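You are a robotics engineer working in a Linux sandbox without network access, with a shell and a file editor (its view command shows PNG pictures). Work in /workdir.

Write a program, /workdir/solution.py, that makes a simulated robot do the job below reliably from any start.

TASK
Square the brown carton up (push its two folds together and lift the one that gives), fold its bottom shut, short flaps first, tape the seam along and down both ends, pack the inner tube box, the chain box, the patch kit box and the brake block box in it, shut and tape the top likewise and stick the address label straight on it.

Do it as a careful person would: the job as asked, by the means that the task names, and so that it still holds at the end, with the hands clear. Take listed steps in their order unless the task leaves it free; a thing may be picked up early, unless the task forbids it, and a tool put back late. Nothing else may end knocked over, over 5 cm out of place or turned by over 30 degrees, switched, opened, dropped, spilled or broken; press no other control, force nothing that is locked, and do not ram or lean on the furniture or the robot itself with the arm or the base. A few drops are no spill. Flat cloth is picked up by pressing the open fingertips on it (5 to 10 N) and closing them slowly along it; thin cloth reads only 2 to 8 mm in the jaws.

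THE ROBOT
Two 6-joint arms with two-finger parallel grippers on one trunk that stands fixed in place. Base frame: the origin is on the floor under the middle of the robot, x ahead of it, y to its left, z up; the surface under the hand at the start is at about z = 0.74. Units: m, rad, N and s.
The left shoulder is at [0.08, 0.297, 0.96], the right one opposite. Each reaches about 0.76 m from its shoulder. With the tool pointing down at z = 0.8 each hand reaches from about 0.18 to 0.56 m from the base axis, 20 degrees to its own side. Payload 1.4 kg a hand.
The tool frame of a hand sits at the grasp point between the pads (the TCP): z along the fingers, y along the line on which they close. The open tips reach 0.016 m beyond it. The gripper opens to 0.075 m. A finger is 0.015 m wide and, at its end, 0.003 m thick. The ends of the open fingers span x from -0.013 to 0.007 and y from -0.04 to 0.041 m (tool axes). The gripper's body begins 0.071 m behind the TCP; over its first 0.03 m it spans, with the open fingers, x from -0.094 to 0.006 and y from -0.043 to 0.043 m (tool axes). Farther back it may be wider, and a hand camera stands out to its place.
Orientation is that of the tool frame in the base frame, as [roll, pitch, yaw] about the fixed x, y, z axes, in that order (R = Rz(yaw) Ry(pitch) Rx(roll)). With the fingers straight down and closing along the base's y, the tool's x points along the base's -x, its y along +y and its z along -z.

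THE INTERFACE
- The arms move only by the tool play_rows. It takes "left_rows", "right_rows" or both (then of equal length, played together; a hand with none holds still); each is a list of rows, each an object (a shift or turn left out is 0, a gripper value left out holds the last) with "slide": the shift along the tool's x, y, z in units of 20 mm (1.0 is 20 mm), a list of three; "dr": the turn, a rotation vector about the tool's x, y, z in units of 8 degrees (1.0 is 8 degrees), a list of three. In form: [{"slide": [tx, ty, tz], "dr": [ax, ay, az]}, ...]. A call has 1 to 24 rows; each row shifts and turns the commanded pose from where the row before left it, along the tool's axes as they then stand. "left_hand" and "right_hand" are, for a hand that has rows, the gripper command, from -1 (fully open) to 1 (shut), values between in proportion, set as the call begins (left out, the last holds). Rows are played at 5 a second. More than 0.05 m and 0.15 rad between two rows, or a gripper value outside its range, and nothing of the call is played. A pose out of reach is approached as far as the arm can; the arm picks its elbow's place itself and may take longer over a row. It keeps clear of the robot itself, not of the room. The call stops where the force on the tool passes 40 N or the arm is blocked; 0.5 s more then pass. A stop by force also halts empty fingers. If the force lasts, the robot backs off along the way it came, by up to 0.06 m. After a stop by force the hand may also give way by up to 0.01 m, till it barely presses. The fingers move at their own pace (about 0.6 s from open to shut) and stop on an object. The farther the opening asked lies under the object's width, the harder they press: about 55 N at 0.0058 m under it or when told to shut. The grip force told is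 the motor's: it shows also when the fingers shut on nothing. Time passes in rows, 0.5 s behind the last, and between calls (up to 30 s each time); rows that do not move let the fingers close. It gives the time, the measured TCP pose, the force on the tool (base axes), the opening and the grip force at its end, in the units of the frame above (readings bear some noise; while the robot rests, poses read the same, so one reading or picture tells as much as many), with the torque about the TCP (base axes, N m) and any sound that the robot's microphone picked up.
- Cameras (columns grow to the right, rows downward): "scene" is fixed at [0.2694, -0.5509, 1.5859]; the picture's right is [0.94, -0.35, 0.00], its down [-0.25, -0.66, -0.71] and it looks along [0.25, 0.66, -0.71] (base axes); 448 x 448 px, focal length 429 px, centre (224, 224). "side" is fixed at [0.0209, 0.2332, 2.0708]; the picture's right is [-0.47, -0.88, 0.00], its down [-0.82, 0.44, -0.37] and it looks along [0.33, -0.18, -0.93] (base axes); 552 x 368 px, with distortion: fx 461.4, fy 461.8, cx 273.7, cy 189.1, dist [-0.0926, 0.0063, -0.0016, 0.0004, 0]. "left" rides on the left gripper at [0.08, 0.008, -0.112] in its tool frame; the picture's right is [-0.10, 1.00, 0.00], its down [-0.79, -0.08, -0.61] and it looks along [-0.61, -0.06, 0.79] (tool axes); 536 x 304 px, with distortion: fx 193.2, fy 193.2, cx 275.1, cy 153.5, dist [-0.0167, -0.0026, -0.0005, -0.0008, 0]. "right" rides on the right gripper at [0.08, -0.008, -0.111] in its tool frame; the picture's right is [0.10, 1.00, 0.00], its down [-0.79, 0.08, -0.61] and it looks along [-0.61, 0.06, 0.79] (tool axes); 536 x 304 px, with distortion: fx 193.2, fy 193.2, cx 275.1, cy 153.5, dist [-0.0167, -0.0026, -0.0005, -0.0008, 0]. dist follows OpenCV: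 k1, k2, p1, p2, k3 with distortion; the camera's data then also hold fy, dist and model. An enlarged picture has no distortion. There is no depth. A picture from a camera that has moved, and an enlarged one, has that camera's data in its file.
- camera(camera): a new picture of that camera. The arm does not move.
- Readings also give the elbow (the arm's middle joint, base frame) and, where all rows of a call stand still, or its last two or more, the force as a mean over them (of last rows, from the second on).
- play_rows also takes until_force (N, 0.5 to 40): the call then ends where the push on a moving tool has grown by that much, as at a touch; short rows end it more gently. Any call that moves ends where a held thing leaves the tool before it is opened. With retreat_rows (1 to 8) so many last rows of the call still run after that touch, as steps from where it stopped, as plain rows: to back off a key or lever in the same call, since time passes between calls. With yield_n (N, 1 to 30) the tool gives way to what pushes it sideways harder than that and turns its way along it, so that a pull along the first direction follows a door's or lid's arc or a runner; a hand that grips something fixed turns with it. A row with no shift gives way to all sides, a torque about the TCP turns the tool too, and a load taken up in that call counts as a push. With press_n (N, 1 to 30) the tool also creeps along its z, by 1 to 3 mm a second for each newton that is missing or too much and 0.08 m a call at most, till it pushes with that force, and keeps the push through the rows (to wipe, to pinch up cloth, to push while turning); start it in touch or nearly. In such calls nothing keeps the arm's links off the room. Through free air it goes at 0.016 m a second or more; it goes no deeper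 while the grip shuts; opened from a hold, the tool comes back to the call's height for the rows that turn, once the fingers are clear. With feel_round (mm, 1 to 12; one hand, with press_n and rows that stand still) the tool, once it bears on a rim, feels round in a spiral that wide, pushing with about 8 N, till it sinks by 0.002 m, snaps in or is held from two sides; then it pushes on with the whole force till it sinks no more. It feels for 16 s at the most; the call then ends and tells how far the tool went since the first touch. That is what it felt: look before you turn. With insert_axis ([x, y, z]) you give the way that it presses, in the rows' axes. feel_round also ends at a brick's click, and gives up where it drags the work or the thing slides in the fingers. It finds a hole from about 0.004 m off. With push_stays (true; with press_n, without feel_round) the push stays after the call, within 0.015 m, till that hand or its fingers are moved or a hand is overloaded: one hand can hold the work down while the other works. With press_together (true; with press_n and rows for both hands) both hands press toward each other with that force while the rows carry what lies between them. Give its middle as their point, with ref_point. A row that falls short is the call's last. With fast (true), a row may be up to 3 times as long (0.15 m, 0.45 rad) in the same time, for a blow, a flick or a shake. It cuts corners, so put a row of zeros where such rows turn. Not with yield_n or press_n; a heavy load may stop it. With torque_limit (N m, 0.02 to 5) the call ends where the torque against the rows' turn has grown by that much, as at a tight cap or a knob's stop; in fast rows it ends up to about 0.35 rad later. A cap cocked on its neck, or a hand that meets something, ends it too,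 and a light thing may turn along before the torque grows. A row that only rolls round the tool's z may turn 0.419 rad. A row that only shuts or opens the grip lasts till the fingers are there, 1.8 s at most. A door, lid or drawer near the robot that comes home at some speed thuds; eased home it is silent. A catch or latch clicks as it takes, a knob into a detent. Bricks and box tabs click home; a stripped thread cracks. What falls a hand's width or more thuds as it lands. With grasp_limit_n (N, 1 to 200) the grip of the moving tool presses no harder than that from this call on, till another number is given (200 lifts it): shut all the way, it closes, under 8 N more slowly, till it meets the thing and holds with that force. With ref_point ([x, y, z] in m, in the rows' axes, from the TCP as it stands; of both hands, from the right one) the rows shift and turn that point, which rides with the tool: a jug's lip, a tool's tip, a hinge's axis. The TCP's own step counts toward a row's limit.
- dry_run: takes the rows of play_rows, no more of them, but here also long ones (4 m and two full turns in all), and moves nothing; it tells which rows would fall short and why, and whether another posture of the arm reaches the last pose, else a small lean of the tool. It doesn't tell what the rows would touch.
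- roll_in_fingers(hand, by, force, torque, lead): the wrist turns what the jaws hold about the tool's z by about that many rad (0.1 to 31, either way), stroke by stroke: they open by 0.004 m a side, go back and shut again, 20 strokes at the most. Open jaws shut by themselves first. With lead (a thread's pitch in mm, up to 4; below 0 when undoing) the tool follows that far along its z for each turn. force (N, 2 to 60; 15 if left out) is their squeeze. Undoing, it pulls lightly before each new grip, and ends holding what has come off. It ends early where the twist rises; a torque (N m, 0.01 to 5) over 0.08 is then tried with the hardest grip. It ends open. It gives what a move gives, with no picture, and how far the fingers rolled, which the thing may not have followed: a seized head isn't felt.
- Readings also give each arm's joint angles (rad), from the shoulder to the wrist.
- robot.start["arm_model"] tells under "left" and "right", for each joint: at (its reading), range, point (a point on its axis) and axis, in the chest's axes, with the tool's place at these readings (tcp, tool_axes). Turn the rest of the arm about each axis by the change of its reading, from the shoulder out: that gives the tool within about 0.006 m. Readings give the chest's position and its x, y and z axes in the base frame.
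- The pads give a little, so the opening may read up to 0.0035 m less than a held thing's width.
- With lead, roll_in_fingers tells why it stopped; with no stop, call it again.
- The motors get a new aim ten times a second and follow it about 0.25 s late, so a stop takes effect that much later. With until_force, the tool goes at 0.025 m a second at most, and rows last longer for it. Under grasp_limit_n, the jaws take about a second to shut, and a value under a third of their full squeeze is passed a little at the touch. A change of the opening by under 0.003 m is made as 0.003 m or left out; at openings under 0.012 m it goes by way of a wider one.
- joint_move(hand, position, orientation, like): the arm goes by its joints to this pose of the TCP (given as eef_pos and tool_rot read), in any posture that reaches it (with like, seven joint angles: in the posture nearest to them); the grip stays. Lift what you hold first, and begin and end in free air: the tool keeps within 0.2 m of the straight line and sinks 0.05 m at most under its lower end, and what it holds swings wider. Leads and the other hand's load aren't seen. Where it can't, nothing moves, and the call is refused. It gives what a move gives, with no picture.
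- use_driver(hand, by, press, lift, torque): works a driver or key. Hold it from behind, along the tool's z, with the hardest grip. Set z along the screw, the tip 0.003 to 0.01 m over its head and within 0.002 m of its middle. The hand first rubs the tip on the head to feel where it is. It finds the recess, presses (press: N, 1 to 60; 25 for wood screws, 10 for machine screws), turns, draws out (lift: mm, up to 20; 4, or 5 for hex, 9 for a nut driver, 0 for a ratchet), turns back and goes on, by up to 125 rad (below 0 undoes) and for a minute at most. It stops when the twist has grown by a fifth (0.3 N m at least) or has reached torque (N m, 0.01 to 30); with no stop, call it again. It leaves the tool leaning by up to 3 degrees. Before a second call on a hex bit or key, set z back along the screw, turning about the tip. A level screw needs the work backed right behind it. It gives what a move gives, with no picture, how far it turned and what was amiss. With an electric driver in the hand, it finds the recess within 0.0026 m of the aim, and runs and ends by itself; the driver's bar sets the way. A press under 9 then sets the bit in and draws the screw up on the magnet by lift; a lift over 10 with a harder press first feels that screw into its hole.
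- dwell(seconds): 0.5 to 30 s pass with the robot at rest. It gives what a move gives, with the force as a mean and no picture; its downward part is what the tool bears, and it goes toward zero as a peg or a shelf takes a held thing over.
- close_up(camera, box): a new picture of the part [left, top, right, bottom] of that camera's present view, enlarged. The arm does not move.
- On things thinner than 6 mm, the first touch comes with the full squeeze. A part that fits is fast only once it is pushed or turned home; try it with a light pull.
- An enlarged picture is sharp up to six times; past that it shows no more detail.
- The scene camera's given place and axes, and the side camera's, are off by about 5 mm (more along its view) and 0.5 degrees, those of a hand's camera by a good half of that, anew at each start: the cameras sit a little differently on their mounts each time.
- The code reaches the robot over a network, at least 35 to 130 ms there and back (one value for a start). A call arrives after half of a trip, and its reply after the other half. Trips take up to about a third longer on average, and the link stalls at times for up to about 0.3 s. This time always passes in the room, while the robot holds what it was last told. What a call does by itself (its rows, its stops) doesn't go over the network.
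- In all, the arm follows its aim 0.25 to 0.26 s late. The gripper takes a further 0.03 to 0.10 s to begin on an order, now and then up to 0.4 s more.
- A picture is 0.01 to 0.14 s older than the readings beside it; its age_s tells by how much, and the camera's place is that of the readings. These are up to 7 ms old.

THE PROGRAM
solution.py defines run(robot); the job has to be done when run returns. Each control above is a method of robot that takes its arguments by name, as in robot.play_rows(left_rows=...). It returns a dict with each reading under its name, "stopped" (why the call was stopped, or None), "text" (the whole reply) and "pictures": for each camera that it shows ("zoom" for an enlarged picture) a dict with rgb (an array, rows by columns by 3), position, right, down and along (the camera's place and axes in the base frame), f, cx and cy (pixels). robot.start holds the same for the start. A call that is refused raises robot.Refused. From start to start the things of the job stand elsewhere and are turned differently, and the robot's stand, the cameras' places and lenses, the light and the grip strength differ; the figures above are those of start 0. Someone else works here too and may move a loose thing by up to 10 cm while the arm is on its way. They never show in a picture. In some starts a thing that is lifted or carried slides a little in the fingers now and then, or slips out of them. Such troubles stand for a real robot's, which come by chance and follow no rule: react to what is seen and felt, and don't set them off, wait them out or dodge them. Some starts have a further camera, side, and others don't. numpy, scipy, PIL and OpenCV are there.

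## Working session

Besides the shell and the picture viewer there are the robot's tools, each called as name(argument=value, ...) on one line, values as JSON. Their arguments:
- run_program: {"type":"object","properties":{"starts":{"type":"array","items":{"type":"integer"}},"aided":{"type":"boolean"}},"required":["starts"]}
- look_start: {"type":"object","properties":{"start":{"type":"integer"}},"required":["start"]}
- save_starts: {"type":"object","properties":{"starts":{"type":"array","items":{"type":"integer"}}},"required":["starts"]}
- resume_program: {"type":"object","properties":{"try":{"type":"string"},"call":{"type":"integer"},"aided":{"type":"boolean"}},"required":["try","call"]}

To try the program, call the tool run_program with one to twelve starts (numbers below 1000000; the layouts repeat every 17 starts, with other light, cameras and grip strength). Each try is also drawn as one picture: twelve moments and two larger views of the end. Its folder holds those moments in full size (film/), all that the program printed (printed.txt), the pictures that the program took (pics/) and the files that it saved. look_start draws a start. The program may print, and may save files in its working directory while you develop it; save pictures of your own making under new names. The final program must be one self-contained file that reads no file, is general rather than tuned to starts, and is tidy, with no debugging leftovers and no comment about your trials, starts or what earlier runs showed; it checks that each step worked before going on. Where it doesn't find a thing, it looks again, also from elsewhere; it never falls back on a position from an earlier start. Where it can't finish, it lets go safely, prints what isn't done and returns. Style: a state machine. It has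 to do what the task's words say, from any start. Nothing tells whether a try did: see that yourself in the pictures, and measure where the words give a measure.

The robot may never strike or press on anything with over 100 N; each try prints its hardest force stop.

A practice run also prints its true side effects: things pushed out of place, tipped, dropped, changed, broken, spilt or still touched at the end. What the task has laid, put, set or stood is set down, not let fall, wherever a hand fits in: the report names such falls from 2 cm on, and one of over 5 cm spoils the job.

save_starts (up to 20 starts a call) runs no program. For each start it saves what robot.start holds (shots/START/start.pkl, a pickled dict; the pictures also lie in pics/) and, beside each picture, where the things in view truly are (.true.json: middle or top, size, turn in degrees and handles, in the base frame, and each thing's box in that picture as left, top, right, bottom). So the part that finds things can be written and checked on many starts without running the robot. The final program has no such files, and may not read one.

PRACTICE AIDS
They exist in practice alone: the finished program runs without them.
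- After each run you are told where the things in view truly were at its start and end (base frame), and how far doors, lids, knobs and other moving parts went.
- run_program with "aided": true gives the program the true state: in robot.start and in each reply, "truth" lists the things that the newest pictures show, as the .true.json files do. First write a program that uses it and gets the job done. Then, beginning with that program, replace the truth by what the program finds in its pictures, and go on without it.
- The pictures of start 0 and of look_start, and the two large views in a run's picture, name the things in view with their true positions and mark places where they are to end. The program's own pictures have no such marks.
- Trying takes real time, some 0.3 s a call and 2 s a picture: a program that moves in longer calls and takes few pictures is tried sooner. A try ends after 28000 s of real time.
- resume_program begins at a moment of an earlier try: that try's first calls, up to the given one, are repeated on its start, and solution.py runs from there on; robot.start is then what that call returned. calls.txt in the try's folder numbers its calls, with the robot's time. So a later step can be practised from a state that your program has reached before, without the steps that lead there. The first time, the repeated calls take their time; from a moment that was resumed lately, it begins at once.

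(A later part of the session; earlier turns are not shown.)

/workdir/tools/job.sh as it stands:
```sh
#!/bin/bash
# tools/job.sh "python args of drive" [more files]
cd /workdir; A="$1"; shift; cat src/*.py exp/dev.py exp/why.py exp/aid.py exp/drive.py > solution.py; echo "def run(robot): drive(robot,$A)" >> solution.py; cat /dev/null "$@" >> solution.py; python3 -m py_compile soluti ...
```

```bash
cd /workdir; cat exp/aid.py; cat exp/dev.py | head -120; cat exp/replay.py; cat exp/ev.py; tools/job.sh "None,hybrid=True,troubles=2"
```

```text
# ---- dev: mock eyes, and logging of the real ones against the truth
import json,os,sys
HYBRID=False; RECS=[]
TRUE_NAME={'gun':'red tape gun','label':'address label','feeder':'label feeder','sign':'carton leaflet'}
def mock_eyes():
    def survey(s):
        H,W=s.hands,s.world; n=int(os.environ.get('LAY',14)); L=json.load(open('/workdir/exp/layouts.json'))[str(n%17)]; rg=s.rg=np.random.default_rng(n); T=W.things
        for a in H.arms:
            a.offset=rg.normal(0,1,6)*vec(.8,.5,.6,3,1.6,3)*DEG; q=a.joints(vec(.4,.2*a.side,.85),DOWN); a.shift=ZERO; a.shift=a.chain(q).position-a.chain(q+a.offset).position; H.restart(a)
        x,y,u=L['carton']; c=Carton(ZERO,turn(UP,u+90)@np.array([[0,0,1.],[1,0,0],[0,1,0]]),2).resting(); s.surveyed=T['carton']=c.changed(c.centre+vec(x,y,TABLE)-flat_frame(c).centre)
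        T['gun']=Block(vec(*L['gun'][:2],.769),turn(UP,L['gun'][2]),GUN_HALF)
        for n,b in zip(SLOTS,L['boxes']): T[n]=Block(vec(*b[:2],TABLE+SLOTS[n].half[2]),turn(UP,b[2]),SLOTS[n].half)
        T['label']=Block(vec(*L['label'][:2],.815),turn(UP,L['label'][2]+90),LABEL_HALF); T['feeder']=moved(Block(vec(0.026, 0, -0.039),LEVEL,FEEDER_HALF),ORIGIN,T['label'])
        W.table_edge=L['edge']; a,b,m=L['sign']; A=turn(UP,-np.arcsin((a-b)/.42)/DEG)@turn(LEFT,35)
        T['sign']=Block(vec((a+b)/2,m,TABLE)+.16*A[:,2],A,SIGN_HALF); W.walls=[Block(vec(.4,y+.61,1),LEVEL,vec(1,.1,1),.03),Block(vec(.4,y-.79,1),LEVEL,vec(1,.1,1))]
        for a in H.arms: H.travel(a,a.raised(),W.everything())
    def find(s,name,*e):
        s.world.things[name]=t=e[0] if e else s.world.things[name]; who=sys._getframe(1).f_code.co_name
        if who=='approach' and s.rg.random()<float(os.environ.get('PUSH',0)) and name not in('label','gun') and sys._getframe(2).f_code.co_name not in('pinch','tape'):
            for _ in range(50):
                u=nudged(t,np.r_[heading(s.rg.uniform(0,360))*s.rg.uniform(.04,.1),0,0,s.rg.uniform(-30,30)])
                if s.world.has_room_for(u) if name=='carton' else u.centre[0]>s.world.table_edge+.05 and clearance(corners_of(u),0,s.world.all_but(name))>.01:
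                    s.world.things[name]=t=u; log('   pushed',name,u.centre,round(bearing(u.axes[:,0])),sys._getframe(2).f_code.co_name); break
        return t
    Eyes.survey=survey; Eyes.find=find; Eyes.find_held=lambda s,arm,name,hold,thing:hold; Eyes.shoot=Eyes.close_up=lambda *a:None; Eyes.glance=lambda *a:[]
    Eyes.sight=lambda s,name,g,*a:Sighting(g[0],1*(name!='label'),0); Eyes.tape_shows=lambda *a:True
    def width(H,a):
        f=sys._getframe(1)
        while f and f.f_code.co_name not in('take_gun','pinch','take_box','let_go'): f=f.f_back
        n=f and f.f_code.co_name
        return {'take_gun':.022,'pinch':.0026}.get(n) or (2*f.f_locals['half'][1] if n=='take_box' else .04 if len(a.cargo) else a.opening)
    Hands.width=width
def true_thing(T,name,old):
    t=_true_thing(T,name,old); return t and nudged(t,np.r_[COMMON,0,0,0]) if name!='carton' else t and t.changed(t.centre+COMMON)
COMMON=np.zeros(3)
def _true_thing(T,name,old):
    if name=='carton': return true_carton(T,old) if any('brown carton' in k for k in T) else None
    t=T.get(TRUE_NAME.get(name,name))
    return t and old._replace(centre=vec(*t['centre']),axes=turn(UP,t['yaw']+90*(name=='label')))
def errors(name,a,b):
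    "text and size of the error of a against the true b"
    per={'gun':360,'feeder':90}.get(name,180); d=(a.centre-b.centre)*1e3; u=wrap(bearing(a.axes[:,0])-bearing(b.axes[:,0]),per); txt='%+.0f %+.0f %+.0f yaw%+.1f'%(*d,u); size=norm(d)+abs(u)*1.5
    if name=='carton':
        f=[(k,a.flaps[k]-b.flaps[k]) for k in a.flaps]; txt+=' th%+.0f '%(a.corner-b.corner)+' '.join('%s%d%+.0f'%('TB'[k[1]<0],k[0],e) for k,e in f if abs(e)>2.5)
        size=max(size,2*abs(a.corner-b.corner),*[abs(e)*(.3 if b.flaps[k]>80 and k[0] in SHORT_SIDES else 1) for k,e in f])
    return txt,size
def watch_eyes():
    pinit,sight,held=Picture.__init__,Eyes.sight,Eyes.find_held
    def _pinit(s,camera,data,hands):
        pinit(s,camera,data,hands); s.raw=(camera.name,hands.robot.n,{k:v for k,v in data.items() if k!='rgb'},{k:v for k,v in hands.reply.items() if k.endswith(('eef_pos','tool_rot','gripper_width'))})
    def record(s,kind,name,pictures,**more):
        RECS.append(plain(dict(kind=kind,name=name,n=s.hands.robot.n,pictures=[p.raw for p in pictures],world=s.world,truth=dict(s.hands.robot.now),eyes=eyes_state(s),arms=[copy(a) for a in s.hands.arms],**more)))
        with open('finds.pkl','ab') as f: pickle.dump(RECS.pop(),f)
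    def _sight(s,name,guesses,pictures,*a):
        t=time.process_time(); r=sight(s,name,guesses,pictures,*a); who=[f.name for f in traceback.extract_stack()[:-1] if f.name not in('find','approach','seek')][-1]
        if name=='sign' and s.hands.robot.now: COMMON[:2]=(s.world.carton.centre-true_carton(s.hands.robot.now,s.world.carton).centre)[:2]; log('common',COMMON*1e3,'edge %.3f wall %.3f'%(s.world.table_edge,s.world.walls[1].centre[1]-.1),*[(a.offset/DEG).round(1) for a in s.hands.arms])
        record(s,'sight',name,pictures,guesses=list(guesses),args=a,who=who); true=true_thing(s.hands.robot.now,name,guesses[0]); txt,size=errors(name,r.thing,true) if true else ('',0)
        if who!='take_in' or name!='sign' and(size>8 or not r.trusted()): log('#%d %s %s'%(s.hands.robot.n,who,name),cstr(true or r.thing) if name=='carton' else '%s %.0f'%(r.thing.centre,bearing(r.thing.axes[:,0])),'| off %.0f'%(1e3*apart(guesses[0],r.thing)),'%s %.2f/%.2f %.0fs'%(''.join(p.camera.name[0] for p in pictures[:4]),*r[1:],time.process_time()-t),txt,'<<<<' if size>8 else '')
        if HYBRID and true and (size>20 or not r.trusted()) and name not in('sign','label','feeder'): return Sighting(true,1,0)
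        return r
    def _held(s,arm,name,hold,thing):
        glance=s.glance; P=[]; s.glance=lambda *a:P.extend(glance(*a)) or P
        try: new=held(s,arm,name,hold,thing)
        finally: del s.glance
        record(s,'held',name,P,arm=arm.name,hold=hold,thing=thing); t=s.hands.robot.now.get(TRUE_NAME.get(name,name)); a,b=(pose_held(arm,h,thing) for h in(hold,new))
        log('#%d held %s slid %s %s'%(s.hands.robot.n,name,((new.point-hold.point)@hold.axes*1e3).round(),(rotation_vector(hold.axes.T@new.axes)/DEG).round(1)),*(['%s tilt%+.1f |'%(errors(name,p,true_thing(s.hands.robot.now,name,p))[0],np.arccos(min(1,p.axes[2,2]))/DEG-t['tilt']) for p in(a,b)] if t else []))
        return hold if HYBRID and t and norm(a.centre-t['centre'])<norm(b.centre-t['centre'])-.002 else new
    Picture.__init__=_pinit; Eyes.sight=_sight; Eyes.find_held=_held
def eyes_state(E): return dict(cams={c.name:(c.mount,c.error,c.tint) for c in E.cameras.values()},first=E.first[None].raw,common=COMMON.copy(),surveyed=E.surveyed)
def eyes_from(d,H,W):
    COMMON[:]=d.get('common',vec(-.006,.003,0)); E=Eyes.__new__(Eyes); E.hands,E.world,E.surveyed,E.cameras=H,W,d['surveyed'],{}
    for arm in(None,)+H.arms:
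        c=E.cameras[arm]=Camera.__new__(Camera); c.arm=arm; c.name=arm.name if arm else 'scene'; c.mount,c.error,c.tint=d['cams'][c.name]
    data=d['first'][2]; E.first={None:Picture(E.cameras[None],dict(data,rgb=np.zeros((round(2*data['cy']),round(2*data['cx']),3),np.uint8)),H)}
    return E


# ---- dev helpers
import pickle, builtins, traceback, time
np.set_printoptions(precision=3, suppress=True, linewidth=170)
def log(*a,**k):
    with open('log.txt','a') as f: builtins.print(*a,file=f,**k)
class Spy:
    def __init__(s,robot,n=0):
        s.r=robot; s.start=robot.start; s.Refused=robot.Refused; s.n=n; s.truth={}; s.now={}; s.see(robot.start)
    def see(s,r):
        if r.get('truth'): s.now={**({} if 'left_eef_pos' in r else s.now),**{t['name']:t for t in r['truth']}}; s.truth.update(s.now)
    def __getattr__(s,name):
        def f(**k):
            s.n+=1
            try: r=getattr(s.r,name)(**k)
            except s.Refused as e: log('   #%d refused'%s.n,e); raise
            s.see(r)
            known=('time_s','left_','right_','chest','left joints','right joints','stops so far','hardest press','stopped')
            ex=[l for l in r['text'].split('\n') if l and not l.startswith(known) and 'times; it has' not in l and l!='taken']
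            if (ex or r['stopped']) and name!='dry_run': log('   #%d'%s.n,r['stopped'],ex)
            return r
        return f
NAMES=('left','back','right','front')
def true_carton(T,C):
    th=C.corner; fl={}
    for n in('left','right'):
        if 'brown carton %s wall'%n in T: th=T['brown carton %s wall'%n]['now']
    if 'brown carton back wall' in T: th=180-T['brown carton back wall']['now']
    for i,n in enumerate(NAMES):
        for e,en in((TOP,'top'),(BOTTOM,'bottom')):
            t=T.get('brown carton %s %s flap'%(n,en))
            if t: fl[i,e]=t['now']
    mk=lambda x:C.changed(x[:3],rotation(x[3:])@C.axes,th,fl)
    def res(x):
        c=mk(x); o=[]
        for i,n in enumerate(NAMES):
            t=T.get('brown carton'+('' if n=='front' else ' %s wall'%n))
            if t: o+=list(c.wall(i).centre-t['centre'])
            for e,en in((TOP,'top'),(BOTTOM,'bottom')):
                t=T.get('brown carton %s %s flap'%(n,en))
                if t: o+=list(c.hinge(i,e)-t['pivot'])
        return np.r_[o,1e-4*x[3:],1e-4*(x[:3]-C.centre)]
    best=None
    for x0 in(ZERO,vec(0,1.5,0),vec(0,-1.5,0),vec(3,0,0),vec(0,0,3)):
        r=least_squares(res,np.r_[C.centre,x0])
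        if best is None or r.cost<best.cost: best=r
        if r.cost<1e-4: break
    return mk(best.x)
def cstr(C): return '%.3f %.3f %.3f u%.0f z%.2f th%.0f '%(*C.centre,C.course(),C.axes[2,2],C.corner)+' '.join('%s%d=%.0f'%('TB'[e<0],i,a) for (i,e),a in C.flaps.items() if abs(a)>2)
def astr(H,arm):
    m=arm.measured(arm.aim.at)
    return '%s %s err %s dq %s F %s w %.4f'%(arm.name[0],m.point,np.round((m.point-arm.aim.point)*1e3).astype(int),((arm.sent-arm.read)/DEG).round(1),arm.push(arm.aim.at).round(1),H.width(arm))
MOCK=False
class Unp(pickle.Unpickler):
    def find_class(s,m,n):
        return globals()[n] if n in globals() and not m.startswith(('numpy','scipy','builtins','collections')) else super().find_class(m,n)
def plain(o):
    "strip our classes, so that pickle need not import this module"
    t=type(o)
    if t.__name__ in globals() and globals()[t.__name__] is t and t.__module__==plain.__module__:
        return ('#',t.__name__,plain(tuple(o)) if isinstance(o,tuple) else plain(o.__dict__))
    if t is dict: return {k:plain(v) for k,v in o.items()}
    if t in(list,tuple): return t(plain(v) for v in o)
    return o
def rich(o):
    t=type(o)
    if t is tuple and len(o)==3 and isinstance(o[0],str) and o[0]=='#':
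        c=globals()[o[1]]
        if issubclass(c,tuple): return c(*rich(o[2]))
        x=c.__new__(c); x.__dict__.update(rich(o[2]))
        if o[1]=='Hands': x.arms=(x.left,x.right)
        return x
    if t is dict: return {k:rich(v) for k,v in o.items()}
    if t in(list,tuple): return t(rich(v) for v in o)
    return o
def load_state(f): return rich(pickle.load(open(f,'rb')))
class Dev:
    "experiment context"
    def __init__(s,robot,state):
        d=load_state(state) if state else dict(n=0,truth={},cams=robot.start['pictures'],C=(vec(.4,-.12,.746),np.array([[0,0,1.],[1,0,0],[0,1,0]]),2*DEG)); s.robot=Spy(robot,d['n'])
        if 'H' in d: s.__dict__.update(d); s.H.robot=s.robot; s.robot.truth={**d['truth'],**s.robot.truth}
        else:
            s.H=Hands(s.robot); s.cams=d['cams']; c=d.get('C') or (vec(.4,-.12,.8),np.array([[0,0,1.],[1,0,0],[0,1,0]]),1.5); s.C=Carton(c[0],c[1],c[2]/DEG); s.robot.truth={**d['truth'],**s.robot.truth}
            CAL={'right':(vec(-.6,-.1,-.1,-1.2,2.1,-1.2)*DEG,vec(-.002,-.002,0)),'left':(vec(.6,.1,-.2,2.9,-1.3,-1.4)*DEG,vec(.014,.004,0))}
            for a in s.H.arms:
                a.offset,a.shift=CAL[a.name]; s.H.restart(a); a.sent=a.wanted=a.joints(*d['sent'][a.name]) if 'sent' in d else a.read; a.opening=s.H.width(a)
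                if state and 'sent' not in d and not MOCK: s.robot.joint_move(hand=a.name,position=list(robot.start[a.name+'_eef_pos']),orientation=list(robot.start[a.name+'_tool_rot']))
    def save(s):
        r=s.robot; s.H.robot=None; d={k:v for k,v in s.__dict__.items() if k!='robot'}; d.update(n=r.n,truth=r.truth)
        pickle.dump(plain(d),open('state%d.pkl'%r.n,'wb')); s.H.robot=r; log('saved',r.n)
    def tell(s,tag='',*arms):
        s.C=true_carton(s.robot.now,s.C); log('#%d'%s.robot.n,tag,cstr(s.C))
        for a in arms: log('      ',astr(s.H,a))
        for n,t in s.robot.now.items():
            if not any(k in n for k in('carton','box','label','gun','sheet')): log('    ',{k:v for k,v in t.items() if 'box' not in k})
        return s.C
    def zoom(s,c,X,size):
        if c not in s.cams or c in('left','right'): s.cams[c]=s.robot.camera(camera=c)['pictures'][c]
        p=s.cams[c]; d=X-p['position']; z=d@p['along']; u=vec(p['cx']+p['f']*(d@p['right'])/z,p['cy']+p['f']*(d@p['down'])/z); H,W=p['rgb'].shape[:2]
        half=min(H/2,size/2*p['f']/z); hw=half*W/H; u[0]=np.clip(u[0],hw,W-hw); u[1]=np.clip(u[1],half,H-half)
        return s.robot.close_up(camera=c,box=[int(u[0]-hw),int(u[1]-half),int(u[0]+hw),int(u[1]+half)])['pictures']['zoom']
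    def look(s,X=None,size=.45):
        for c in('scene','side'): s.zoom(c,s.C.centre+.04*UP if X is None else X,size)
    def room(s,gun=True):
        I=np.eye(3); T=s.robot.truth
        B=[Block(vec(.7,0,.64),I,vec(.5,1,.1),.003),Block(vec(-.1,0,.45),I,vec(.235,.42,.45),.015),Block(vec(.4,.57,1),I,vec(1,.1,1),.03),Block(vec(.8,-.12,.9),I,vec(.16,.22,.17),.01)]
        for n,t in T.items():
            if n.endswith(' box') or 'feeder' in n or (gun and 'gun' in n): B.append(Block(vec(*t['centre']),turn(UP,t['yaw']),vec(*t['size'])/2,.005))
        return B
def poke(n,t,roll,pit=0):
    "tool leaning t from the wall plane into horizontal direction n; roll 0: camera toward the wall, 180: outward"
    z=n*np.sin(t*DEG)-UP*np.cos(t*DEG); return turn(n,pit)@axes_from(z,n*np.cos(t*DEG)+UP*np.sin(t*DEG))@turn(UP,roll)
def touch(p,n,A,F=0): return Aim(p,A,TIP_CORNERS[np.argmax(n@A@TIP_CORNERS.T)],F*n)
def inflap(C,side,end,arm):
    f=C.flap(side,end); return np.round((arm.measured(arm.aim.at).point-C.hinge(side,end))@f.axes*1e3).astype(int)
def inwall(C,side,arm):
    f=C.wall(side); m=arm.measured(arm.aim.at); return '%s az %.0f lean %.0f F %.1f'%(np.round((m.point-f.centre)@f.axes*1e3).astype(int),bearing(-f.axes[:,0]@m.axes),np.arccos(-m.axes[:,2]@f.axes[:,0])/DEG,-arm.push()@f.axes[:,0])
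import sys,time,pickle,glob,json,os
exec(''.join(open(f).read() for f in sorted(glob.glob('/workdir/src/*.py'))+['/workdir/exp/dev.py']))
def draw(p,blocks,reach=None,creased=True,rgb=None,k=1):
    im=np.uint8(np.dstack([np.clip(p.image*60+128,0,255)]*3)) if rgb is None else rgb[...,::-1].copy(); im=cv2.resize(im,None,fx=k,fy=k)
    pts=edges_of(blocks)[0]; u,d=p.project(pts); ok=p.shows(u,d)&(d<p.depths(u,blocks)+.002)
    cv=cv2.resize(np.uint8(p.arms.reshape(int(np.ceil(p.size[0]/4)),-1).T<2),im.shape[1::-1],interpolation=0); im[...,0]=np.where(cv,150,im[...,0])
    for a in u[ok]: cv2.circle(im,tuple(np.int32((a+.5)*k)),1,(0,0,255),-1)
    if reach:
        for a in p.match(blocks,reach,creased).pixels: cv2.circle(im,tuple(np.int32((a+.5)*k)),0,(0,255,0),-1)
    return im
def show(ims,cols,scale=1):
    h,w=max(i.shape[0] for i in ims),max(i.shape[1] for i in ims); M=np.zeros((h*-(-len(ims)//cols),w*cols,3),np.uint8)
    for j,i in enumerate(ims): M[j//cols*h:j//cols*h+i.shape[0],j%cols*w:j%cols*w+i.shape[1]]=i
    cv2.imwrite('/workdir/view/a.png',cv2.resize(M,None,fx=scale,fy=scale,interpolation=cv2.INTER_AREA))
class Rb: pass
def load_survey(path):
    R,T,T0=pickle.load(open(path,'rb')); r=Rb(); r.start={**R[0][2],'pictures':{n:d for n,d,_ in R[:3]}}; H=Hands(r); W=World(); E=Eyes(H,W); cams={c.name:c for c in E.cameras.values()}; P=[]
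    for n,d,rep in R: H.note(rep); P.append(Picture(cams[n],d,H)); P[-1].rgb=cv2.undistort(d['rgb'],np.r_[np.c_[np.diag(P[-1].focal),P[-1].middle],[UP]],np.array(d.get('dist',np.zeros(5))))
    E.learn_tints(P); return E,P,T
exec(open('/workdir/exp/aid.py').read())
def records(run):
    run=glob.glob('/workdir/runs/%s*'%run)[0]; out=[]
    with open(run+'/finds.pkl','rb') as f:
        while f.peek(1): out.append(dict(pickle.load(f),run=run))
    return out
@lru_cache(None)
def pic_files(run):
    F=sorted((f for f in glob.glob(run+'/pics/*.png') if '/000_' not in f),key=lambda f:int(os.path.basename(f).split('_')[0])); N=[int(l.split()[0]) for l in open(run+'/calls.txt') if 'camera' in l or 'close_up' in l]
    return dict(zip(N[::-1],F[::-1]))
def scene_of(rec):
    r=rich(rec); H=Hands.__new__(Hands); H.left,H.right=H.arms=tuple(r['arms']); now=[a.read for a in H.arms]; H.note(r['pictures'][0][3]); E=eyes_from(r['eyes'],H,r['world']); cams={c.name:c for c in E.cameras.values()}; P=[]
    for name,n,d,rep in r['pictures']:
        H.note(rep); f=pic_files(r['run'])[n] if n else r['run']+'/pics/000_%s.png'%name; rgb=cv2.imread(f)[...,::-1]; p=Picture(cams[name],dict(d,rgb=rgb),H)
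        p.rgb=cv2.undistort(rgb,np.r_[np.c_[np.diag(p.focal),p.middle],[UP]],np.array(d.get('dist',np.zeros(5)))); P.append(p)
    for a,q in zip(H.arms,now): a.read=q
    return r,E,P
PAINT=np.uint8([(90,150,200),(60,80,100),(170,170,170),(255,255,255),(0,0,0),(255,80,0),(0,200,0),(0,255,255),(0,0,255),(200,0,200),(0,128,255)])
def crop(p,im,X,rad,n=170):
    u,d=p.project(X); h=rad*p.focal[0]/d; k=n/2/h; return cv2.warpAffine(im,np.array([[k,0,n/2-k*u[0]],[0,k,n/2-k*u[1]]]),(n,n),flags=cv2.INTER_LINEAR),lambda q:(q-u)*k+n/2
def detail(p,X,rad,models,n=170):
    a,f=crop(p,p.rgb[...,::-1].copy(),X,rad,n); b,_=crop(p,PAINT[p.shares.argmax(0)],X,rad,n)
    for B,c in zip(models,((0,0,255),(0,255,0))):
        u,d=p.project(edges_of(B)[0])
        for q in f(u[p.shows(u,d)&(d<p.depths(u,B)+.002)]): cv2.circle(a,tuple(np.int32(q+.5)),int(n>250),c,-1)
    return a,b
"re-run recorded sightings: ev.py run [name] [from-to]"
exec(open('/workdir/exp/replay.py').read())
lo,hi=map(int,(sys.argv[3] if len(sys.argv)>3 else '0-9999').split('-'))
for rec in records(sys.argv[1]):
    if rec['kind']!='sight' or rec['who']=='take_in' or len(sys.argv)>2 and sys.argv[2] not in rec['name'] or not lo<=rec['n']<=hi: continue
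    r,E,P=scene_of(rec); s=E.sight(r['name'],r['guesses'],P,*r['args']); t=true_thing(r['truth'],r['name'],r['guesses'][0]); txt,size=errors(r['name'],s.thing,t) if t else ('',0)
    if size>float(os.environ.get('MIN',-1)) or not s.trusted(): print(r['n'],r['who'],r['name'],'%.2f/%.2f'%s[1:],txt,'<<<' if size>8 else '')
```

run_program(starts=[3], aided=true)

```text
start 3: the program ran to its end; ended at 1443 s after 854 calls; force stops 0; side effects: none; picture: runs/092_start3/film.png
truly, at the start (base frame, m): brown carton middle [0.45, -0.09, 0.742], turned -90.0 degrees; inner tube box middle [0.461, 0.283, 0.761], turned -176.0 degrees; brown carton inside top [0.405, -0.09, 0.823], turned -90.0 degrees; chain box middle [0.363, 0.169, 0.755], turned -29.0 degrees; patch kit box middle [0.5, 0.062, 0.752], turned 15.0 degrees; brake block box middle [0.51, 0.15, 0.755], turned -72.0 degrees; address label middle [0.625, 0.14, 0.815], turned -90.0 degrees; brown carton left bottom flap middle [0.363, -0.06, 0.748], turned to 0.0 degrees (shut 90.0, open 0.0); brown carton front bottom flap middle [0.359, -0.09, 0.742], turned to 0.0 degrees (shut 90.0, open 0.0); brown carton left wall middle [0.45, -0.06, 0.748], turned to 2.0 degrees (shut 90.0, open 0.0); brown carton back bottom flap middle [0.359, -0.25, 0.751], turned to 0.0 degrees (shut 90.0, open 0.0); brown carton right bottom flap middle [0.363, -0.28, 0.745], turned to -0.0 degrees (shut 90.0, open 0.0); brown carton back wall middle [0.45, -0.25, 0.751], turned to 178.0 degrees (shut 90.0, open 0.0); brown carton right wall middle [0.45, -0.28, 0.745], turned to 2.0 degrees (shut 90.0, open 0.0); brown carton left top flap middle [0.537, -0.06, 0.748], turned to 0.0 degrees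 (shut 90.0, open 0.0); brown carton front top flap middle [0.541, -0.09, 0.742], turned to 0.0 degrees (shut 90.0, open 0.0)
truly, at the end (base frame, m): brown carton middle [0.476, -0.109, 0.792], turned -94.0 degrees; inner tube box middle [0.389, -0.151, 0.768], turned 86.0 degrees; patch kit box middle [0.384, -0.166, 0.801], turned -93.0 degrees; brake block box middle [0.396, -0.052, 0.792], turned -94.0 degrees; address label middle [0.355, -0.11, 0.845], turned 177.0 degrees; brown carton back top flap middle [0.353, -0.103, 0.843], turned to 90.2 degrees (shut 90.0, open 0.0); brown carton left top flap middle [0.4, -0.033, 0.839], turned to 90.0 degrees (shut 90.0, open 0.0); brown carton front top flap middle [0.436, -0.106, 0.843], turned to 90.2 degrees (shut 90.0, open 0.0); brown carton back wall middle [0.313, -0.1, 0.792], turned to 91.0 degrees (shut 90.0, open 0.0); brown carton left wall middle [0.402, 0.007, 0.792], turned to 89.0 degrees (shut 90.0, open 0.0); brown carton right top flap middle [0.389, -0.175, 0.839], turned to 90.0 degrees (shut 90.0, open 0.0); brown carton left bottom flap middle [0.4, -0.033, 0.745], turned to 89.7 degrees (shut 90.0, open 0.0); brown carton back bottom flap middle [0.353, -0.103, 0.742], turned to 90.0 degrees (shut 90.0, open 0.0); brown carton front bottom flap middle [0.436, -0.106, 0.742], turned to 90.0 degrees (shut 90.0, open 0.0); brown carton right wall middle [0.386, -0.216, 0.792], turned to 89.0 degrees (shut 90.0, open 0.0); label feeder middle [0.651, 0.14, 0.777], turned -90.0 degrees
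truly, parts that move: brown carton left bottom flap turns from 90 (shut) to 0 (open) degrees: 0 at the start, 0 to 118.6 on the way, 89.7 at the end; brown carton front bottom flap turns from 90 (shut) to 0 (open) degrees: 0 at the start, -1.9 to 90.3 on the way, 90 at the end; brown carton left wall turns from 90 (shut) to 0 (open) degrees: 2 at the start, 2 to 107 on the way, 89 at the end; brown carton back bottom flap turns from 90 (shut) to 0 (open) degrees: 0 at the start, -3.5 to 90.3 on the way, 90 at the end; brown carton right bottom flap turns from 90 (shut) to 0 (open) degrees: -0 at the start, -0 to 112.3 on the way, 89.7 at the end; brown carton back wall turns from 90 (shut) to 0 (open) degrees: 178 at the start, 73 to 178 on the way, 91 at the end; brown carton right wall turns from 90 (shut) to 0 (open) degrees: 2 at the start, 2 to 107 on the way, 89 at the end; brown carton left top flap turns from 90 (shut) to 0 (open) degrees: 0 at the start, 0 to 108.8 on the way, 90 at the end
open_up no posture serves to reach the folds
press_label the label is not to be seen
press_label the label is not to be seen
```

```bash
cd /workdir; cut -c1-190 runs/092_start3/log.txt
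```

```text
=== #0 survey t=0 cpu=0 
common [-6.415  3.132  0.   ] edge 0.260 wall 0.440 [ 0.2  0.5 -0.7  2.  -0.6 -4.6] [-0.4  0.  -0.2  6.   1.   2. ]
=== #49 lay_gun_ready t=108 cpu=38 
#55 take_gun gun [ 0.489 -0.482  0.769] 5 | off 1 sr 2.66/0.24 0s -3 -2 +0 yaw+0.0 
#63 held gun slid [-1.  0. -1.] [-0.  -0.9  0. ] +3 -8 +3 yaw-0.5 tilt-0.1 | +2 -8 +0 yaw-0.5 tilt+0.8 |
#71 put_down gun [ 0.46  -0.559  0.769] 38 | off 2 sr 1.78/0.11 0s -0 -5 +0 yaw+0.2 
=== #71 open_up t=161 cpu=39 
#81 slide_flat carton 0.444 -0.167 0.746 u90 z0.00 th2  | off 1 slr 5.91/0.02 0s +0 -0 +0 yaw-0.2 th+0  
#85 slide_flat carton 0.402 -0.208 0.746 u91 z-0.00 th2  | off 22 slr 6.26/0.02 0s +0 -0 -0 yaw-0.1 th-0  
TROUBLE no posture serves to reach the folds #85 ['open_up:1867', 'approach:1712', 'plan:1861', 'best_of:562']
cost left 64 of 4: 3:[0.49 0.07 0.75] sph23/49 -4mm
cost left 64 of 4: 3:[0.49 0.07 0.75] sph23/49 -4mm
=== #85 take_stock t=183 cpu=41 
#107 take_stock carton 0.402 -0.208 0.747 u91 z0.00 th2  | off 1 lslr 23.81/0.07 1s -0 -0 -0 yaw-0.2 th-0  
#107 take_stock gun [ 0.459 -0.555  0.769] 37 | off 6 lslr 4.22/0.00 0s  
#107 take_stock inner tube box [0.456 0.292 0.761] 3 | off 4 lslr 4.46/0.00 0s +1 +6 +0 yaw-0.6 
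#107 take_stock chain box [0.357 0.173 0.755] -29 | off 2 lslr 2.71/0.46 1s +0 +1 +0 yaw-0.2 
#107 take_stock patch kit box [0.494 0.066 0.752] 15 | off 0 lslr 3.14/0.22 1s +1 +1 +0 yaw+0.1 
#107 take_stock brake block box [0.505 0.155 0.755] -70 | off 3 lslr 2.85/0.67 1s +1 +1 +0 yaw+1.6 
=== #107 open_up t=254 cpu=46 
#115 slide_flat carton 0.402 -0.208 0.746 u91 z0.00 th2  | off 1 slr 6.22/0.02 1s +1 +0 -0 yaw-0.1 th-0  
#119 slide_flat carton 0.391 -0.209 0.746 u91 z-0.00 th2  | off 20 slr 6.67/0.02 0s -0 -1 +0 yaw-0.1 th+0  
#126 open_up carton 0.391 -0.209 0.746 u91 z-0.00 th2  | off 2 slr 7.68/0.06 0s +1 -2 +1 yaw-0.3 th+0  
#138 open_up carton 0.392 -0.211 0.764 u89 z0.00 th14  | off 8 slr 6.88/0.11 1s -0 -1 +4 yaw-0.4 th+3  
#144 open_up carton 0.391 -0.198 0.783 u92 z0.00 th29  | off 5 slr 7.44/0.04 0s +1 -2 +0 yaw-0.2 th+0  
=== #144 square_up t=308 cpu=51 
#152 square_up carton 0.391 -0.198 0.783 u92 z-0.00 th29  | off 1 slr 6.61/0.02 0s +1 -1 -0 yaw-0.2 th-0  
#161 square_up carton 0.392 -0.154 0.821 u93 z0.00 th75  | off 20 slr 8.08/0.08 0s +1 -1 +0 yaw+0.3 th-1 B2+5 
=== #161 stand_up t=337 cpu=53 
#168 carry carton 0.392 -0.154 0.821 u93 z0.00 th75  | off 4 slr 7.63/0.05 0s +0 -0 +2 yaw-0.7 th-2 B2+4 
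#175 carry carton 0.393 -0.097 0.871 u87 z-1.00 th77  | off 8 slr 7.64/0.10 0s +3 +1 -1 yaw+0.2 th-0 T1+3 B2-3 
=== #175 shift_carton t=367 cpu=58 
#183 carry carton 0.393 -0.097 0.871 u87 z-1.00 th77 T1=3 | off 1 slr 7.80/0.05 0s +2 +2 -1 yaw+0.1 th+0 B1-3 B2-3 
#189 carry carton 0.396 -0.097 0.871 u89 z-1.00 th82 B1=-3 | off 10 slr 8.05/0.07 0s +2 +2 -1 yaw-0.2 th+0 B0-3 B2-3 
=== #189 fold_short_flaps t=388 cpu=63 
#197 fold_short_flaps carton 0.396 -0.097 0.871 u89 z-1.00 th82  | off 4 slr 6.73/0.05 0s +1 -2 -1 yaw+0.2 th+1 B1-4 
#204 fold_short_flaps carton 0.399 -0.094 0.871 u85 z-1.00 th91 B0=64 T1=3 B2=105 T3=3 | off 12 slr 5.14/0.08 0s +2 +0 -1 yaw+0.3 th+0 B1-5 
#214 fold_short_flaps carton 0.398 -0.095 0.871 u86 z-1.00 th90 B0=103 B2=102 T3=3 | off 4 slr 8.01/0.06 0s +1 -1 -1 yaw+0.3 th+0 T1+3 B1-4 
=== #214 fold_long_flaps t=428 cpu=66 
#220 pinch carton 0.398 -0.095 0.871 u86 z-1.00 th90 B0=103 B2=102 T3=3 | off 2 slr 8.22/0.11 0s +2 +1 -1 yaw+0.4 th-1 T0-9 T1+4 <<<<
#228 fold_long_flaps carton 0.396 -0.094 0.872 u86 z-1.00 th90 T0=-10 B0=88 B1=64 B2=88 | off 3 slr 3.31/0.10 1s +2 +0 -2 yaw+0.1 th+0 T1+3 B3+3 
#235 pinch carton 0.396 -0.094 0.872 u86 z-1.00 th90 T0=-10 B0=88 B1=64 B2=88 | off 1 slr 1.93/0.07 1s +2 +0 -2 yaw+0.2 th+0 T1+3 
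#244 fold_long_flaps carton 0.396 -0.093 0.872 u86 z-1.00 th90 T0=-10 B0=88 B1=64 B2=88 B3=29 | off 2 slr 2.81/0.06 1s +2 +0 -2 yaw-0.2 th+0 T1+3 
#260 fold_long_flaps carton 0.405 -0.096 0.871 u85 z-1.00 th89 B0=90 T1=4 B1=90 B2=90 B3=90 | off 10 slr 3.95/0.06 0s +2 +2 -1 yaw+0.0 th-1 T0-10 B1+8 B2+3 <<<<
=== #260 tape t=492 cpu=70 
#269 take_gun gun [ 0.465 -0.556  0.769] 38 | off 8 slr 0.59/0.04 0s +5 -2 +0 yaw+0.2 
#280 tape carton 0.406 -0.096 0.871 u85 z-1.00 th89 B0=90 T1=4 B1=90 B2=90 B3=90 | off 2 sl 3.56/0.06 0s +2 +2 -1 yaw-0.2 th-0 T0-10 B0+7 B1+12 B2+4 B3+3 <<<<
#283 held gun slid [-6.  2. -3.] [ 0.1 -1.5  1. ] +1 +3 +3 yaw-0.5 tilt+0.3 | +3 -1 -2 yaw-7.8 tilt-1.2 |
   #285 None ['heard: rip, rip, rip, rip']
   #286 None ['heard: rip']
#291 tape carton 0.404 -0.096 0.871 u85 z-1.00 th89 T0=-10 B0=90 T1=5 B1=90 B2=90 T3=-3 B3=90 | off 2 sl 2.68/0.03 0s +2 +2 -1 yaw+0.1 th+0 B0+6 B1+15 T2-3 B2+7 <<<<
   #292 None ['heard: rip, rip, rip, rip']
   #293 None ['heard: rip']
#301 tape carton 0.403 -0.096 0.871 u85 z-1.00 th89 T0=-9 B0=90 T1=4 B1=90 T2=-3 B2=90 B3=90 | off 2 sl 3.59/0.07 1s +2 +1 -1 yaw+0.1 th-0 B0+6 B1+7 B2+6 
   #303 None ['heard: rip, rip']
   #307 None ['heard: snap']
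#311 held gun slid [ 1. -0. -1.] [-0.   0.6  0.2] +7 +3 -1 yaw+1.3 tilt-1.4 | +5 +2 -3 yaw+1.6 tilt-0.8 |
#319 put_down gun [ 0.465 -0.561  0.769] 37 | off 7 sr 0.54/0.02 0s +3 -1 +0 yaw+0.3 
=== #319 check_tape t=603 cpu=75 
#323 sees_tape carton 0.404 -0.096 0.871 u85 z-1.00 th89 B0=90 T1=5 B1=90 B2=90 B3=90 | off 11 sl 2.59/0.02 0s -1 -8 -1 yaw-1.4 th+3 T0-10 B0+5 B1+6 T2+7 B2+6 B3+5 <<<<
#329 sees_tape carton 0.404 -0.096 0.871 u85 z-1.00 th89 T0=-10 B0=90 T1=4 B1=90 B2=90 B3=90 | off 10 slr 6.43/0.05 0s +2 -1 -1 yaw+0.0 th+0 T0+6 B0+3 B2+4 
=== #329 stand_up t=627 cpu=77 
#337 carry carton 0.404 -0.096 0.871 u85 z-1.00 th89 B0=90 T1=4 B1=90 B2=90 B3=90 | off 2 slr 5.72/0.04 0s +1 +0 -1 yaw-0.3 th-0 B1-3 
#344 carry carton 0.377 -0.079 0.824 u87 z0.00 th89 B0=90 T1=3 B1=90 B2=90 B3=90 | off 1 slr 6.00/0.04 0s +2 -0 -0 yaw-0.7 th-0 B1-3 
#354 carry carton 0.377 -0.079 0.824 u87 z0.00 th89 B0=90 B1=90 B2=90 B3=90 | off 3 slr 7.52/0.10 0s +1 -0 -0 yaw+0.5 th+2 T0-4 B1-3 
#361 carry carton 0.395 -0.100 0.792 u87 z1.00 th89 B0=90 B1=90 B2=90 B3=90 | off 10 slr 7.17/0.16 1s +1 -6 +3 yaw-0.2 th+4 T0+3 B1-3 T3+4 
=== #361 pack t=700 cpu=90 
#368 take_box inner tube box [0.455 0.287 0.761] 3 | off 5 sl 1.34/0.04 0s -0 +1 +0 yaw-0.7 
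#379 pack carton 0.395 -0.100 0.792 u87 z1.00 th89 B0=90 B1=90 B2=90 B3=88 | off 3 sl 2.31/0.11 1s +1 -4 +3 yaw+0.2 th+0 B1-3 T2-3 
#382 held inner tube box slid [ 2.  1. -8.] [ 0.3 -0.5  0.4] +5 +6 +2 yaw-0.9 tilt-0.7 | +3 -1 -3 yaw-0.4 tilt-0.8 |
#391 pack carton 0.395 -0.100 0.792 u87 z1.00 th89 B0=90 B1=90 B2=90 B3=90 | off 1 sl 3.31/0.15 1s +1 -3 +3 yaw+0.2 th+0 B1-3 T2-3 
#393 pack inner tube box [ 0.394 -0.149  0.768] -91 | off 5 sl 0.37/0.00 0s +3 -5 +0 yaw-0.2 
=== #394 pack t=754 cpu=93 
#400 take_box chain box [0.431 0.224 0.755] -25 | off 97 sl 0.58/0.04 0s +3 +0 +0 yaw+1.8 
#406 take_box chain box [0.432 0.224 0.755] -28 | off 6 sl 0.92/0.02 0s +3 -0 +0 yaw-1.3 
#414 held chain box slid [-1. -0. -1.] [-0.   0.   0.1] +4 +2 +2 yaw-1.4 tilt-0.7 | +3 +2 -0 yaw-1.3 tilt-0.8 |
#424 put_down chain box [0.354 0.119 0.755] 29 | off 7 sl 1.19/0.03 0s +2 +1 +0 yaw-1.5 
=== #424 pack t=791 cpu=98 
#431 take_box chain box [0.355 0.12  0.755] 30 | off 2 sr 1.09/0.02 0s +3 +2 +0 yaw-1.2 
#443 pack carton 0.395 -0.100 0.792 u87 z1.00 th89 B0=90 B1=90 B2=90 B3=90 | off 2 slr 3.76/0.08 1s +1 -1 +3 yaw-0.2 th-1 B1-3 T2-5 
#446 held chain box slid [-1.  1.  3.] [ 0.  -0.7  0.5] -0 +4 -2 yaw-0.6 tilt-0.7 | +1 +2 +0 yaw-0.1 tilt-0.2 |
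#456 pack carton 0.395 -0.100 0.792 u87 z1.00 th89 B0=90 B1=90 B2=90 B3=90 | off 1 slr 4.17/0.11 1s +2 -1 +3 yaw-0.2 th-1 B1-3 T2-5 
#458 pack chain box [ 0.396 -0.047  0.762] 87 | off 6 sr 0.53/0.03 0s +1 +1 +0 yaw+0.0 
=== #459 pack t=842 cpu=102 
#467 take_box patch kit box [0.497 0.066 0.752] 14 | off 4 slr 0.71/0.03 0s +4 +1 +0 yaw-0.7 
#476 held patch kit box slid [0. 0. 0.] [0. 0. 0.] +2 -0 +1 yaw-0.6 tilt+0.5 | +2 -0 +1 yaw-0.6 tilt+0.5 |
#486 put_down patch kit box [0.359 0.121 0.752] -0 | off 2 sl 0.86/0.05 0s +2 +1 +0 yaw-0.2 
=== #486 pack t=875 cpu=106 
#491 take_box patch kit box [0.357 0.123 0.752] 0 | off 3 sl 0.89/0.10 0s +1 +2 +0 yaw+0.1 
#501 pack carton 0.395 -0.100 0.792 u87 z1.00 th89 B0=90 B1=90 B2=90 B3=88 | off 2 sl 2.76/0.16 1s +1 -3 +3 yaw-0.0 th-0 B1-3 T2-4 
#504 held patch kit box slid [0. 0. 0.] [0. 0. 0.] +7 +3 +0 yaw-0.0 tilt-0.8 | +7 +3 +0 yaw-0.0 tilt-0.8 |
#512 pack carton 0.395 -0.100 0.792 u87 z1.00 th89 B0=90 B1=90 B2=90 B3=88 | off 1 sl 3.09/0.13 1s +1 -3 +3 yaw+0.1 th+0 B1-3 T2-3 
#514 pack patch kit box [ 0.388 -0.168  0.801] -93 | off 7 sl 0.58/0.00 0s +2 -5 +0 yaw-0.6 
=== #515 pack t=916 cpu=110 
#523 take_box brake block box [0.506 0.154 0.755] -72 | off 4 slr 0.52/0.11 1s +2 +1 +0 yaw+0.0 
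#532 held brake block box slid [ 0.  1. -0.] [0.1 0.1 0.2] +0 +3 +1 yaw-0.8 tilt-0.5 | +1 +2 +1 yaw-0.6 tilt-0.3 |
#542 put_down brake block box [0.363 0.116 0.755] -150 | off 5 sl 0.46/0.12 0s +2 +0 +0 yaw-0.0 
=== #542 pack t=956 cpu=115 
#548 take_box brake block box [0.364 0.119 0.755] -149 | off 4 sr 0.83/0.04 0s +2 +2 +0 yaw+1.1 
#561 pack carton 0.395 -0.100 0.792 u87 z1.00 th89 B0=90 B1=90 B2=90 B3=90 | off 3 slr 3.87/0.15 1s +2 -0 +3 yaw-0.0 th-1 B1-3 T2-6 
#564 held brake block box slid [-1.  0. -0.] [-0.   0.6  0. ] +4 +4 -2 yaw-0.6 tilt-0.7 | +4 +3 -3 yaw-0.6 tilt-0.4 |
#574 pack carton 0.395 -0.100 0.792 u87 z1.00 th89 B0=90 B1=90 B2=90 B3=90 | off 1 slr 4.32/0.15 1s +2 +0 +3 yaw-0.1 th-0 B1-3 T2-6 
#576 pack brake block box [ 0.396 -0.047  0.792] -93 | off 6 sr 1.12/0.23 0s +2 +1 +0 yaw+0.3 
=== #577 fold_short_flaps t=1008 cpu=119 
#587 fold_short_flaps carton 0.395 -0.100 0.792 u87 z1.00 th89 B0=90 B1=88 B2=90 B3=88 | off 1 slr 5.40/0.10 0s +2 +1 +3 yaw-0.2 th+0 T0+5 T2-5 
#593 fold_short_flaps carton 0.395 -0.100 0.792 u87 z1.00 th89 T0=61 B0=90 B1=90 T2=102 B2=90 B3=88 | off 1 slr 5.89/0.09 0s +2 +0 +3 yaw-0.1 th+0 T0+5 T2+4 
#603 fold_short_flaps carton 0.395 -0.100 0.792 u87 z1.00 th89 T0=99 B0=90 B1=90 T2=100 B2=90 B3=90 | off 3 slr 7.11/0.09 0s +1 -2 +3 yaw-0.4 th-1 T0-4 T1-3 T2+3 
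=== #603 fold_long_flaps t=1051 cpu=125 
#611 pinch carton 0.395 -0.100 0.792 u87 z1.00 th89 T0=99 B0=90 B1=90 T2=100 B2=90 B3=90 | off 5 slr 5.76/0.18 1s -1 -3 +3 yaw-1.9 th-0 T0+5 T1+5 T3-3 
#619 fold_long_flaps carton 0.392 -0.102 0.792 u86 z1.00 th89 T0=87 B0=90 T1=60 B1=90 T2=88 B2=90 B3=88 | off 1 slr 4.12/0.19 1s +1 -2 +3 yaw-0.3 th-3 T0+4 T1+3 T2+3 T3-8 <<<<
#628 pinch carton 0.392 -0.102 0.792 u86 z1.00 th89 T0=87 B0=90 T1=60 B1=90 T2=88 B2=90 B3=90 | off 3 slr 3.76/0.24 1s +2 -0 +3 yaw-1.0 th-2 T0+4 T1+3 T2+5 T3-9 <<<<
#637 fold_long_flaps carton 0.391 -0.102 0.793 u86 z1.00 th89 T0=88 B0=90 T1=61 B1=90 T2=88 B2=90 T3=32 B3=88 | off 5 slr 3.86/0.22 1s +1 -1 +3 yaw+0.0 th+0 T0+4 T1+4 T2+4 
#654 fold_long_flaps carton 0.389 -0.101 0.792 u86 z1.00 th89 T0=90 B0=90 T1=90 B1=88 T2=90 B2=90 T3=90 B3=90 | off 3 slr 3.91/0.18 1s +1 -1 +3 yaw-0.5 th+1 T1+10 T3+5 <<<<
=== #654 tape t=1128 cpu=132 
#662 take_gun gun [ 0.465 -0.563  0.769] 37 | off 3 slr 0.88/0.18 1s +3 -3 +0 yaw-0.3 
#675 tape carton 0.389 -0.101 0.792 u86 z1.00 th89 T0=90 B0=90 T1=90 B1=88 T2=90 B2=90 T3=90 B3=90 | off 3 sl 2.89/0.12 0s -0 -0 +3 yaw+0.5 th-0 T1+10 T2-4 T3+8 <<<<
#678 held gun slid [-2. -0.  2.] [-0.4  0.1 -0.3] +6 -3 +2 yaw-2.0 tilt-0.7 | +4 -3 +0 yaw-1.3 tilt-0.5 |
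   #683 None ['heard: rip, rip']
   #684 None ['heard: rip']
#689 tape carton 0.389 -0.101 0.792 u86 z1.00 th89 T0=90 B0=90 T1=90 B1=88 T2=90 B2=90 T3=90 B3=88 | off 3 sl 1.42/0.06 1s +0 -2 +3 yaw-0.1 th-2 T1+5 T2-4 T3+16 <<<<
   #690 None ['heard: rip, rip, rip, rip']
   #691 None ['heard: rip']
#698 tape carton 0.389 -0.101 0.792 u86 z1.00 th89 T0=90 B0=90 T1=90 B1=90 T2=90 B2=90 T3=90 B3=88 | off 2 sl 3.41/0.06 0s +1 -0 +3 yaw-0.1 th-2 T0+3 T2-5 T3+27 <<<<
   #700 None ['heard: rip, rip']
   #703 None ['heard: snap']
#707 held gun slid [ 4. -2. -2.] [ 0.2  3.9 -1. ] +4 +2 +2 yaw+1.1 tilt-0.8 | +2 -3 -4 yaw+0.0 tilt+3.1 |
#715 put_down gun [ 0.463 -0.563  0.769] 39 | off 5 sr 0.83/0.22 0s +4 -1 +0 yaw+0.5 
=== #715 check_tape t=1238 cpu=139 
#719 sees_tape carton 0.389 -0.101 0.792 u86 z1.00 th89 T0=90 B0=90 T1=90 B1=90 T2=90 B2=90 T3=90 B3=88 | off 4 sl 1.64/0.02 0s -0 -4 +0 yaw+0.1 th-2 T0+5 T1+4 
#724 sees_tape carton 0.389 -0.101 0.792 u86 z1.00 th89 T0=90 B0=90 T1=90 B1=90 T2=90 B2=90 T3=90 B3=88 | off 3 slr 4.98/0.10 0s +0 -2 +0 yaw+0.5 th-0 T0+6 T1+12 T2+3 T3-10 <<<<
=== #724 return_gun t=1257 cpu=140 
#733 take_gun gun [ 0.459 -0.567  0.769] 38 | off 6 slr 1.94/0.12 1s -1 -5 +0 yaw+0.3 
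#743 held gun slid [0. 0. 0.] [-0.   0.1  0. ] -0 +3 +2 yaw+0.8 tilt-0.3 | -0 +3 +3 yaw+0.8 tilt-0.4 |
#752 put_down gun [ 0.493 -0.483  0.769] 6 | off 6 slr 2.63/0.14 1s +1 -0 +0 yaw+0.2 
=== #752 take_label t=1286 cpu=142 
#755 take_label carton 0.389 -0.101 0.792 u86 z1.00 th89 T0=90 B0=90 T1=90 B1=90 T2=90 B2=90 T3=90 B3=90 | off 1 sl 3.33/0.02 0s +0 -2 -0 yaw+0.3 th+0 T0+4 
#763 take_label label [0.618 0.142 0.815] -0 | off 1 slr 1.39/0.02 0s -1 -2 +0 yaw-0.2 
#770 take_label label [0.62  0.164 0.815] 1 | off 25 slr 0.00/0.43 1s +114 +17 -24 yaw-0.3 <<<<
=== #770 lay_label t=1316 cpu=144 
#776 lay_label carton 0.389 -0.101 0.792 u86 z1.00 th89 T0=90 B0=90 T1=90 B1=90 T2=90 B2=90 T3=90 B3=88 | off 3 sl 3.58/0.05 0s +2 +1 +0 yaw+0.2 th+0 T0+8 T2+9 
=== #786 press_label t=1345 cpu=145 
#793 press_label carton 0.388 -0.101 0.792 u86 z1.00 th89 T0=90 B0=90 T1=90 B1=90 T2=90 B2=90 T3=90 B3=90 | off 1 slr 2.89/0.22 1s +1 +0 -0 yaw-0.1 th-0 T0+10 T2+15 T3+7 
#801 press_label carton 0.388 -0.101 0.792 u86 z1.00 th89 T0=90 B0=90 T1=90 B1=90 T2=90 B2=90 T3=90 B3=88 | off 1 slr 2.91/0.23 1s +2 +1 +0 yaw-0.1 th+0 T0+13 T2+13 T3+10 <<<<
#809 press_label carton 0.388 -0.101 0.792 u86 z1.00 th89 T0=90 B0=90 T1=90 B1=90 T2=90 B2=90 T3=90 B3=90 | off 0 slr 2.95/0.18 1s +1 +1 -0 yaw-0.0 th-0 T0+16 T2+14 T3+12 <<<<
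#812 press_label label [ 0.35  -0.106  0.845] -93 | off 10 sr 0.00/0.00 0s +1 +1 -0 yaw-0.2 
TROUBLE the label is not to be seen #812 ['press_label:2188', 'find:1582']
l [0.274 0.307 1.188] err [-6 -1  0] dq [ 1.6  0.3 -0.1 -0.1 -0.8  1.3] F [ 1.4  0.8 -1.8] w 0.0082
r [ 0.351 -0.059  0.876] err [-1  1  1] dq [-0.2 -0.8  0.9  0.1  0.4 -0.1] F [-0.  -0.1  1.6] w 0.0000
=== #812 take_stock t=1370 cpu=149 
#830 take_stock carton 0.388 -0.101 0.792 u86 z1.00 th89 T0=90 B0=90 T1=90 B1=90 T2=90 B2=90 T3=90 B3=88 | off 0 lslr 10.51/0.44 5s +2 +0 +0 yaw+0.1 th-0 T0+14 T1-3 T2+16 T3+10 <<<<
#830 take_stock gun [ 0.49  -0.484  0.769] 6 | off 4 lslr 5.71/0.22 1s  
=== #830 press_label t=1414 cpu=156 
#837 press_label carton 0.388 -0.101 0.792 u86 z1.00 th89 T0=90 B0=90 T1=90 B1=90 T2=90 B2=90 T3=90 B3=90 | off 1 slr 2.84/0.21 1s +2 +1 -0 yaw-0.1 th-0 T0+15 T2+16 T3+11 <<<<
#845 press_label carton 0.388 -0.101 0.792 u86 z1.00 th89 T0=90 B0=90 T1=90 B1=90 T2=90 B2=90 T3=90 B3=90 | off 1 slr 2.88/0.21 1s +1 +1 -0 yaw-0.1 th+0 T0+15 T2+15 T3+11 <<<<
#851 press_label carton 0.388 -0.101 0.792 u86 z1.00 th89 T0=90 B0=90 T1=90 B1=90 T2=90 B2=90 T3=90 B3=90 | off 1 slr 2.92/0.20 1s +2 +1 -0 yaw+0.0 th-0 T0+18 T2+12 T3+15 <<<<
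#854 press_label label [ 0.35  -0.108  0.845] -93 | off 12 sr 0.00/0.00 0s +1 -1 -0 yaw-0.2 
TROUBLE the label is not to be seen #854 ['press_label:2188', 'find:1582']
l [0.275 0.304 1.187] err [-4 -4  0] dq [ 1.6  0.1 -0.1  0.2 -1.6  0.4] F [ 0.3 -0.2 -0.6] w 0.0082
r [ 0.351 -0.06   0.874] err [-2  0  0] dq [-0.1 -0.5  0.4  0.3  0.5 -0.3] F [-0.   0.   2.1] w 0.0000
=== end #854
```

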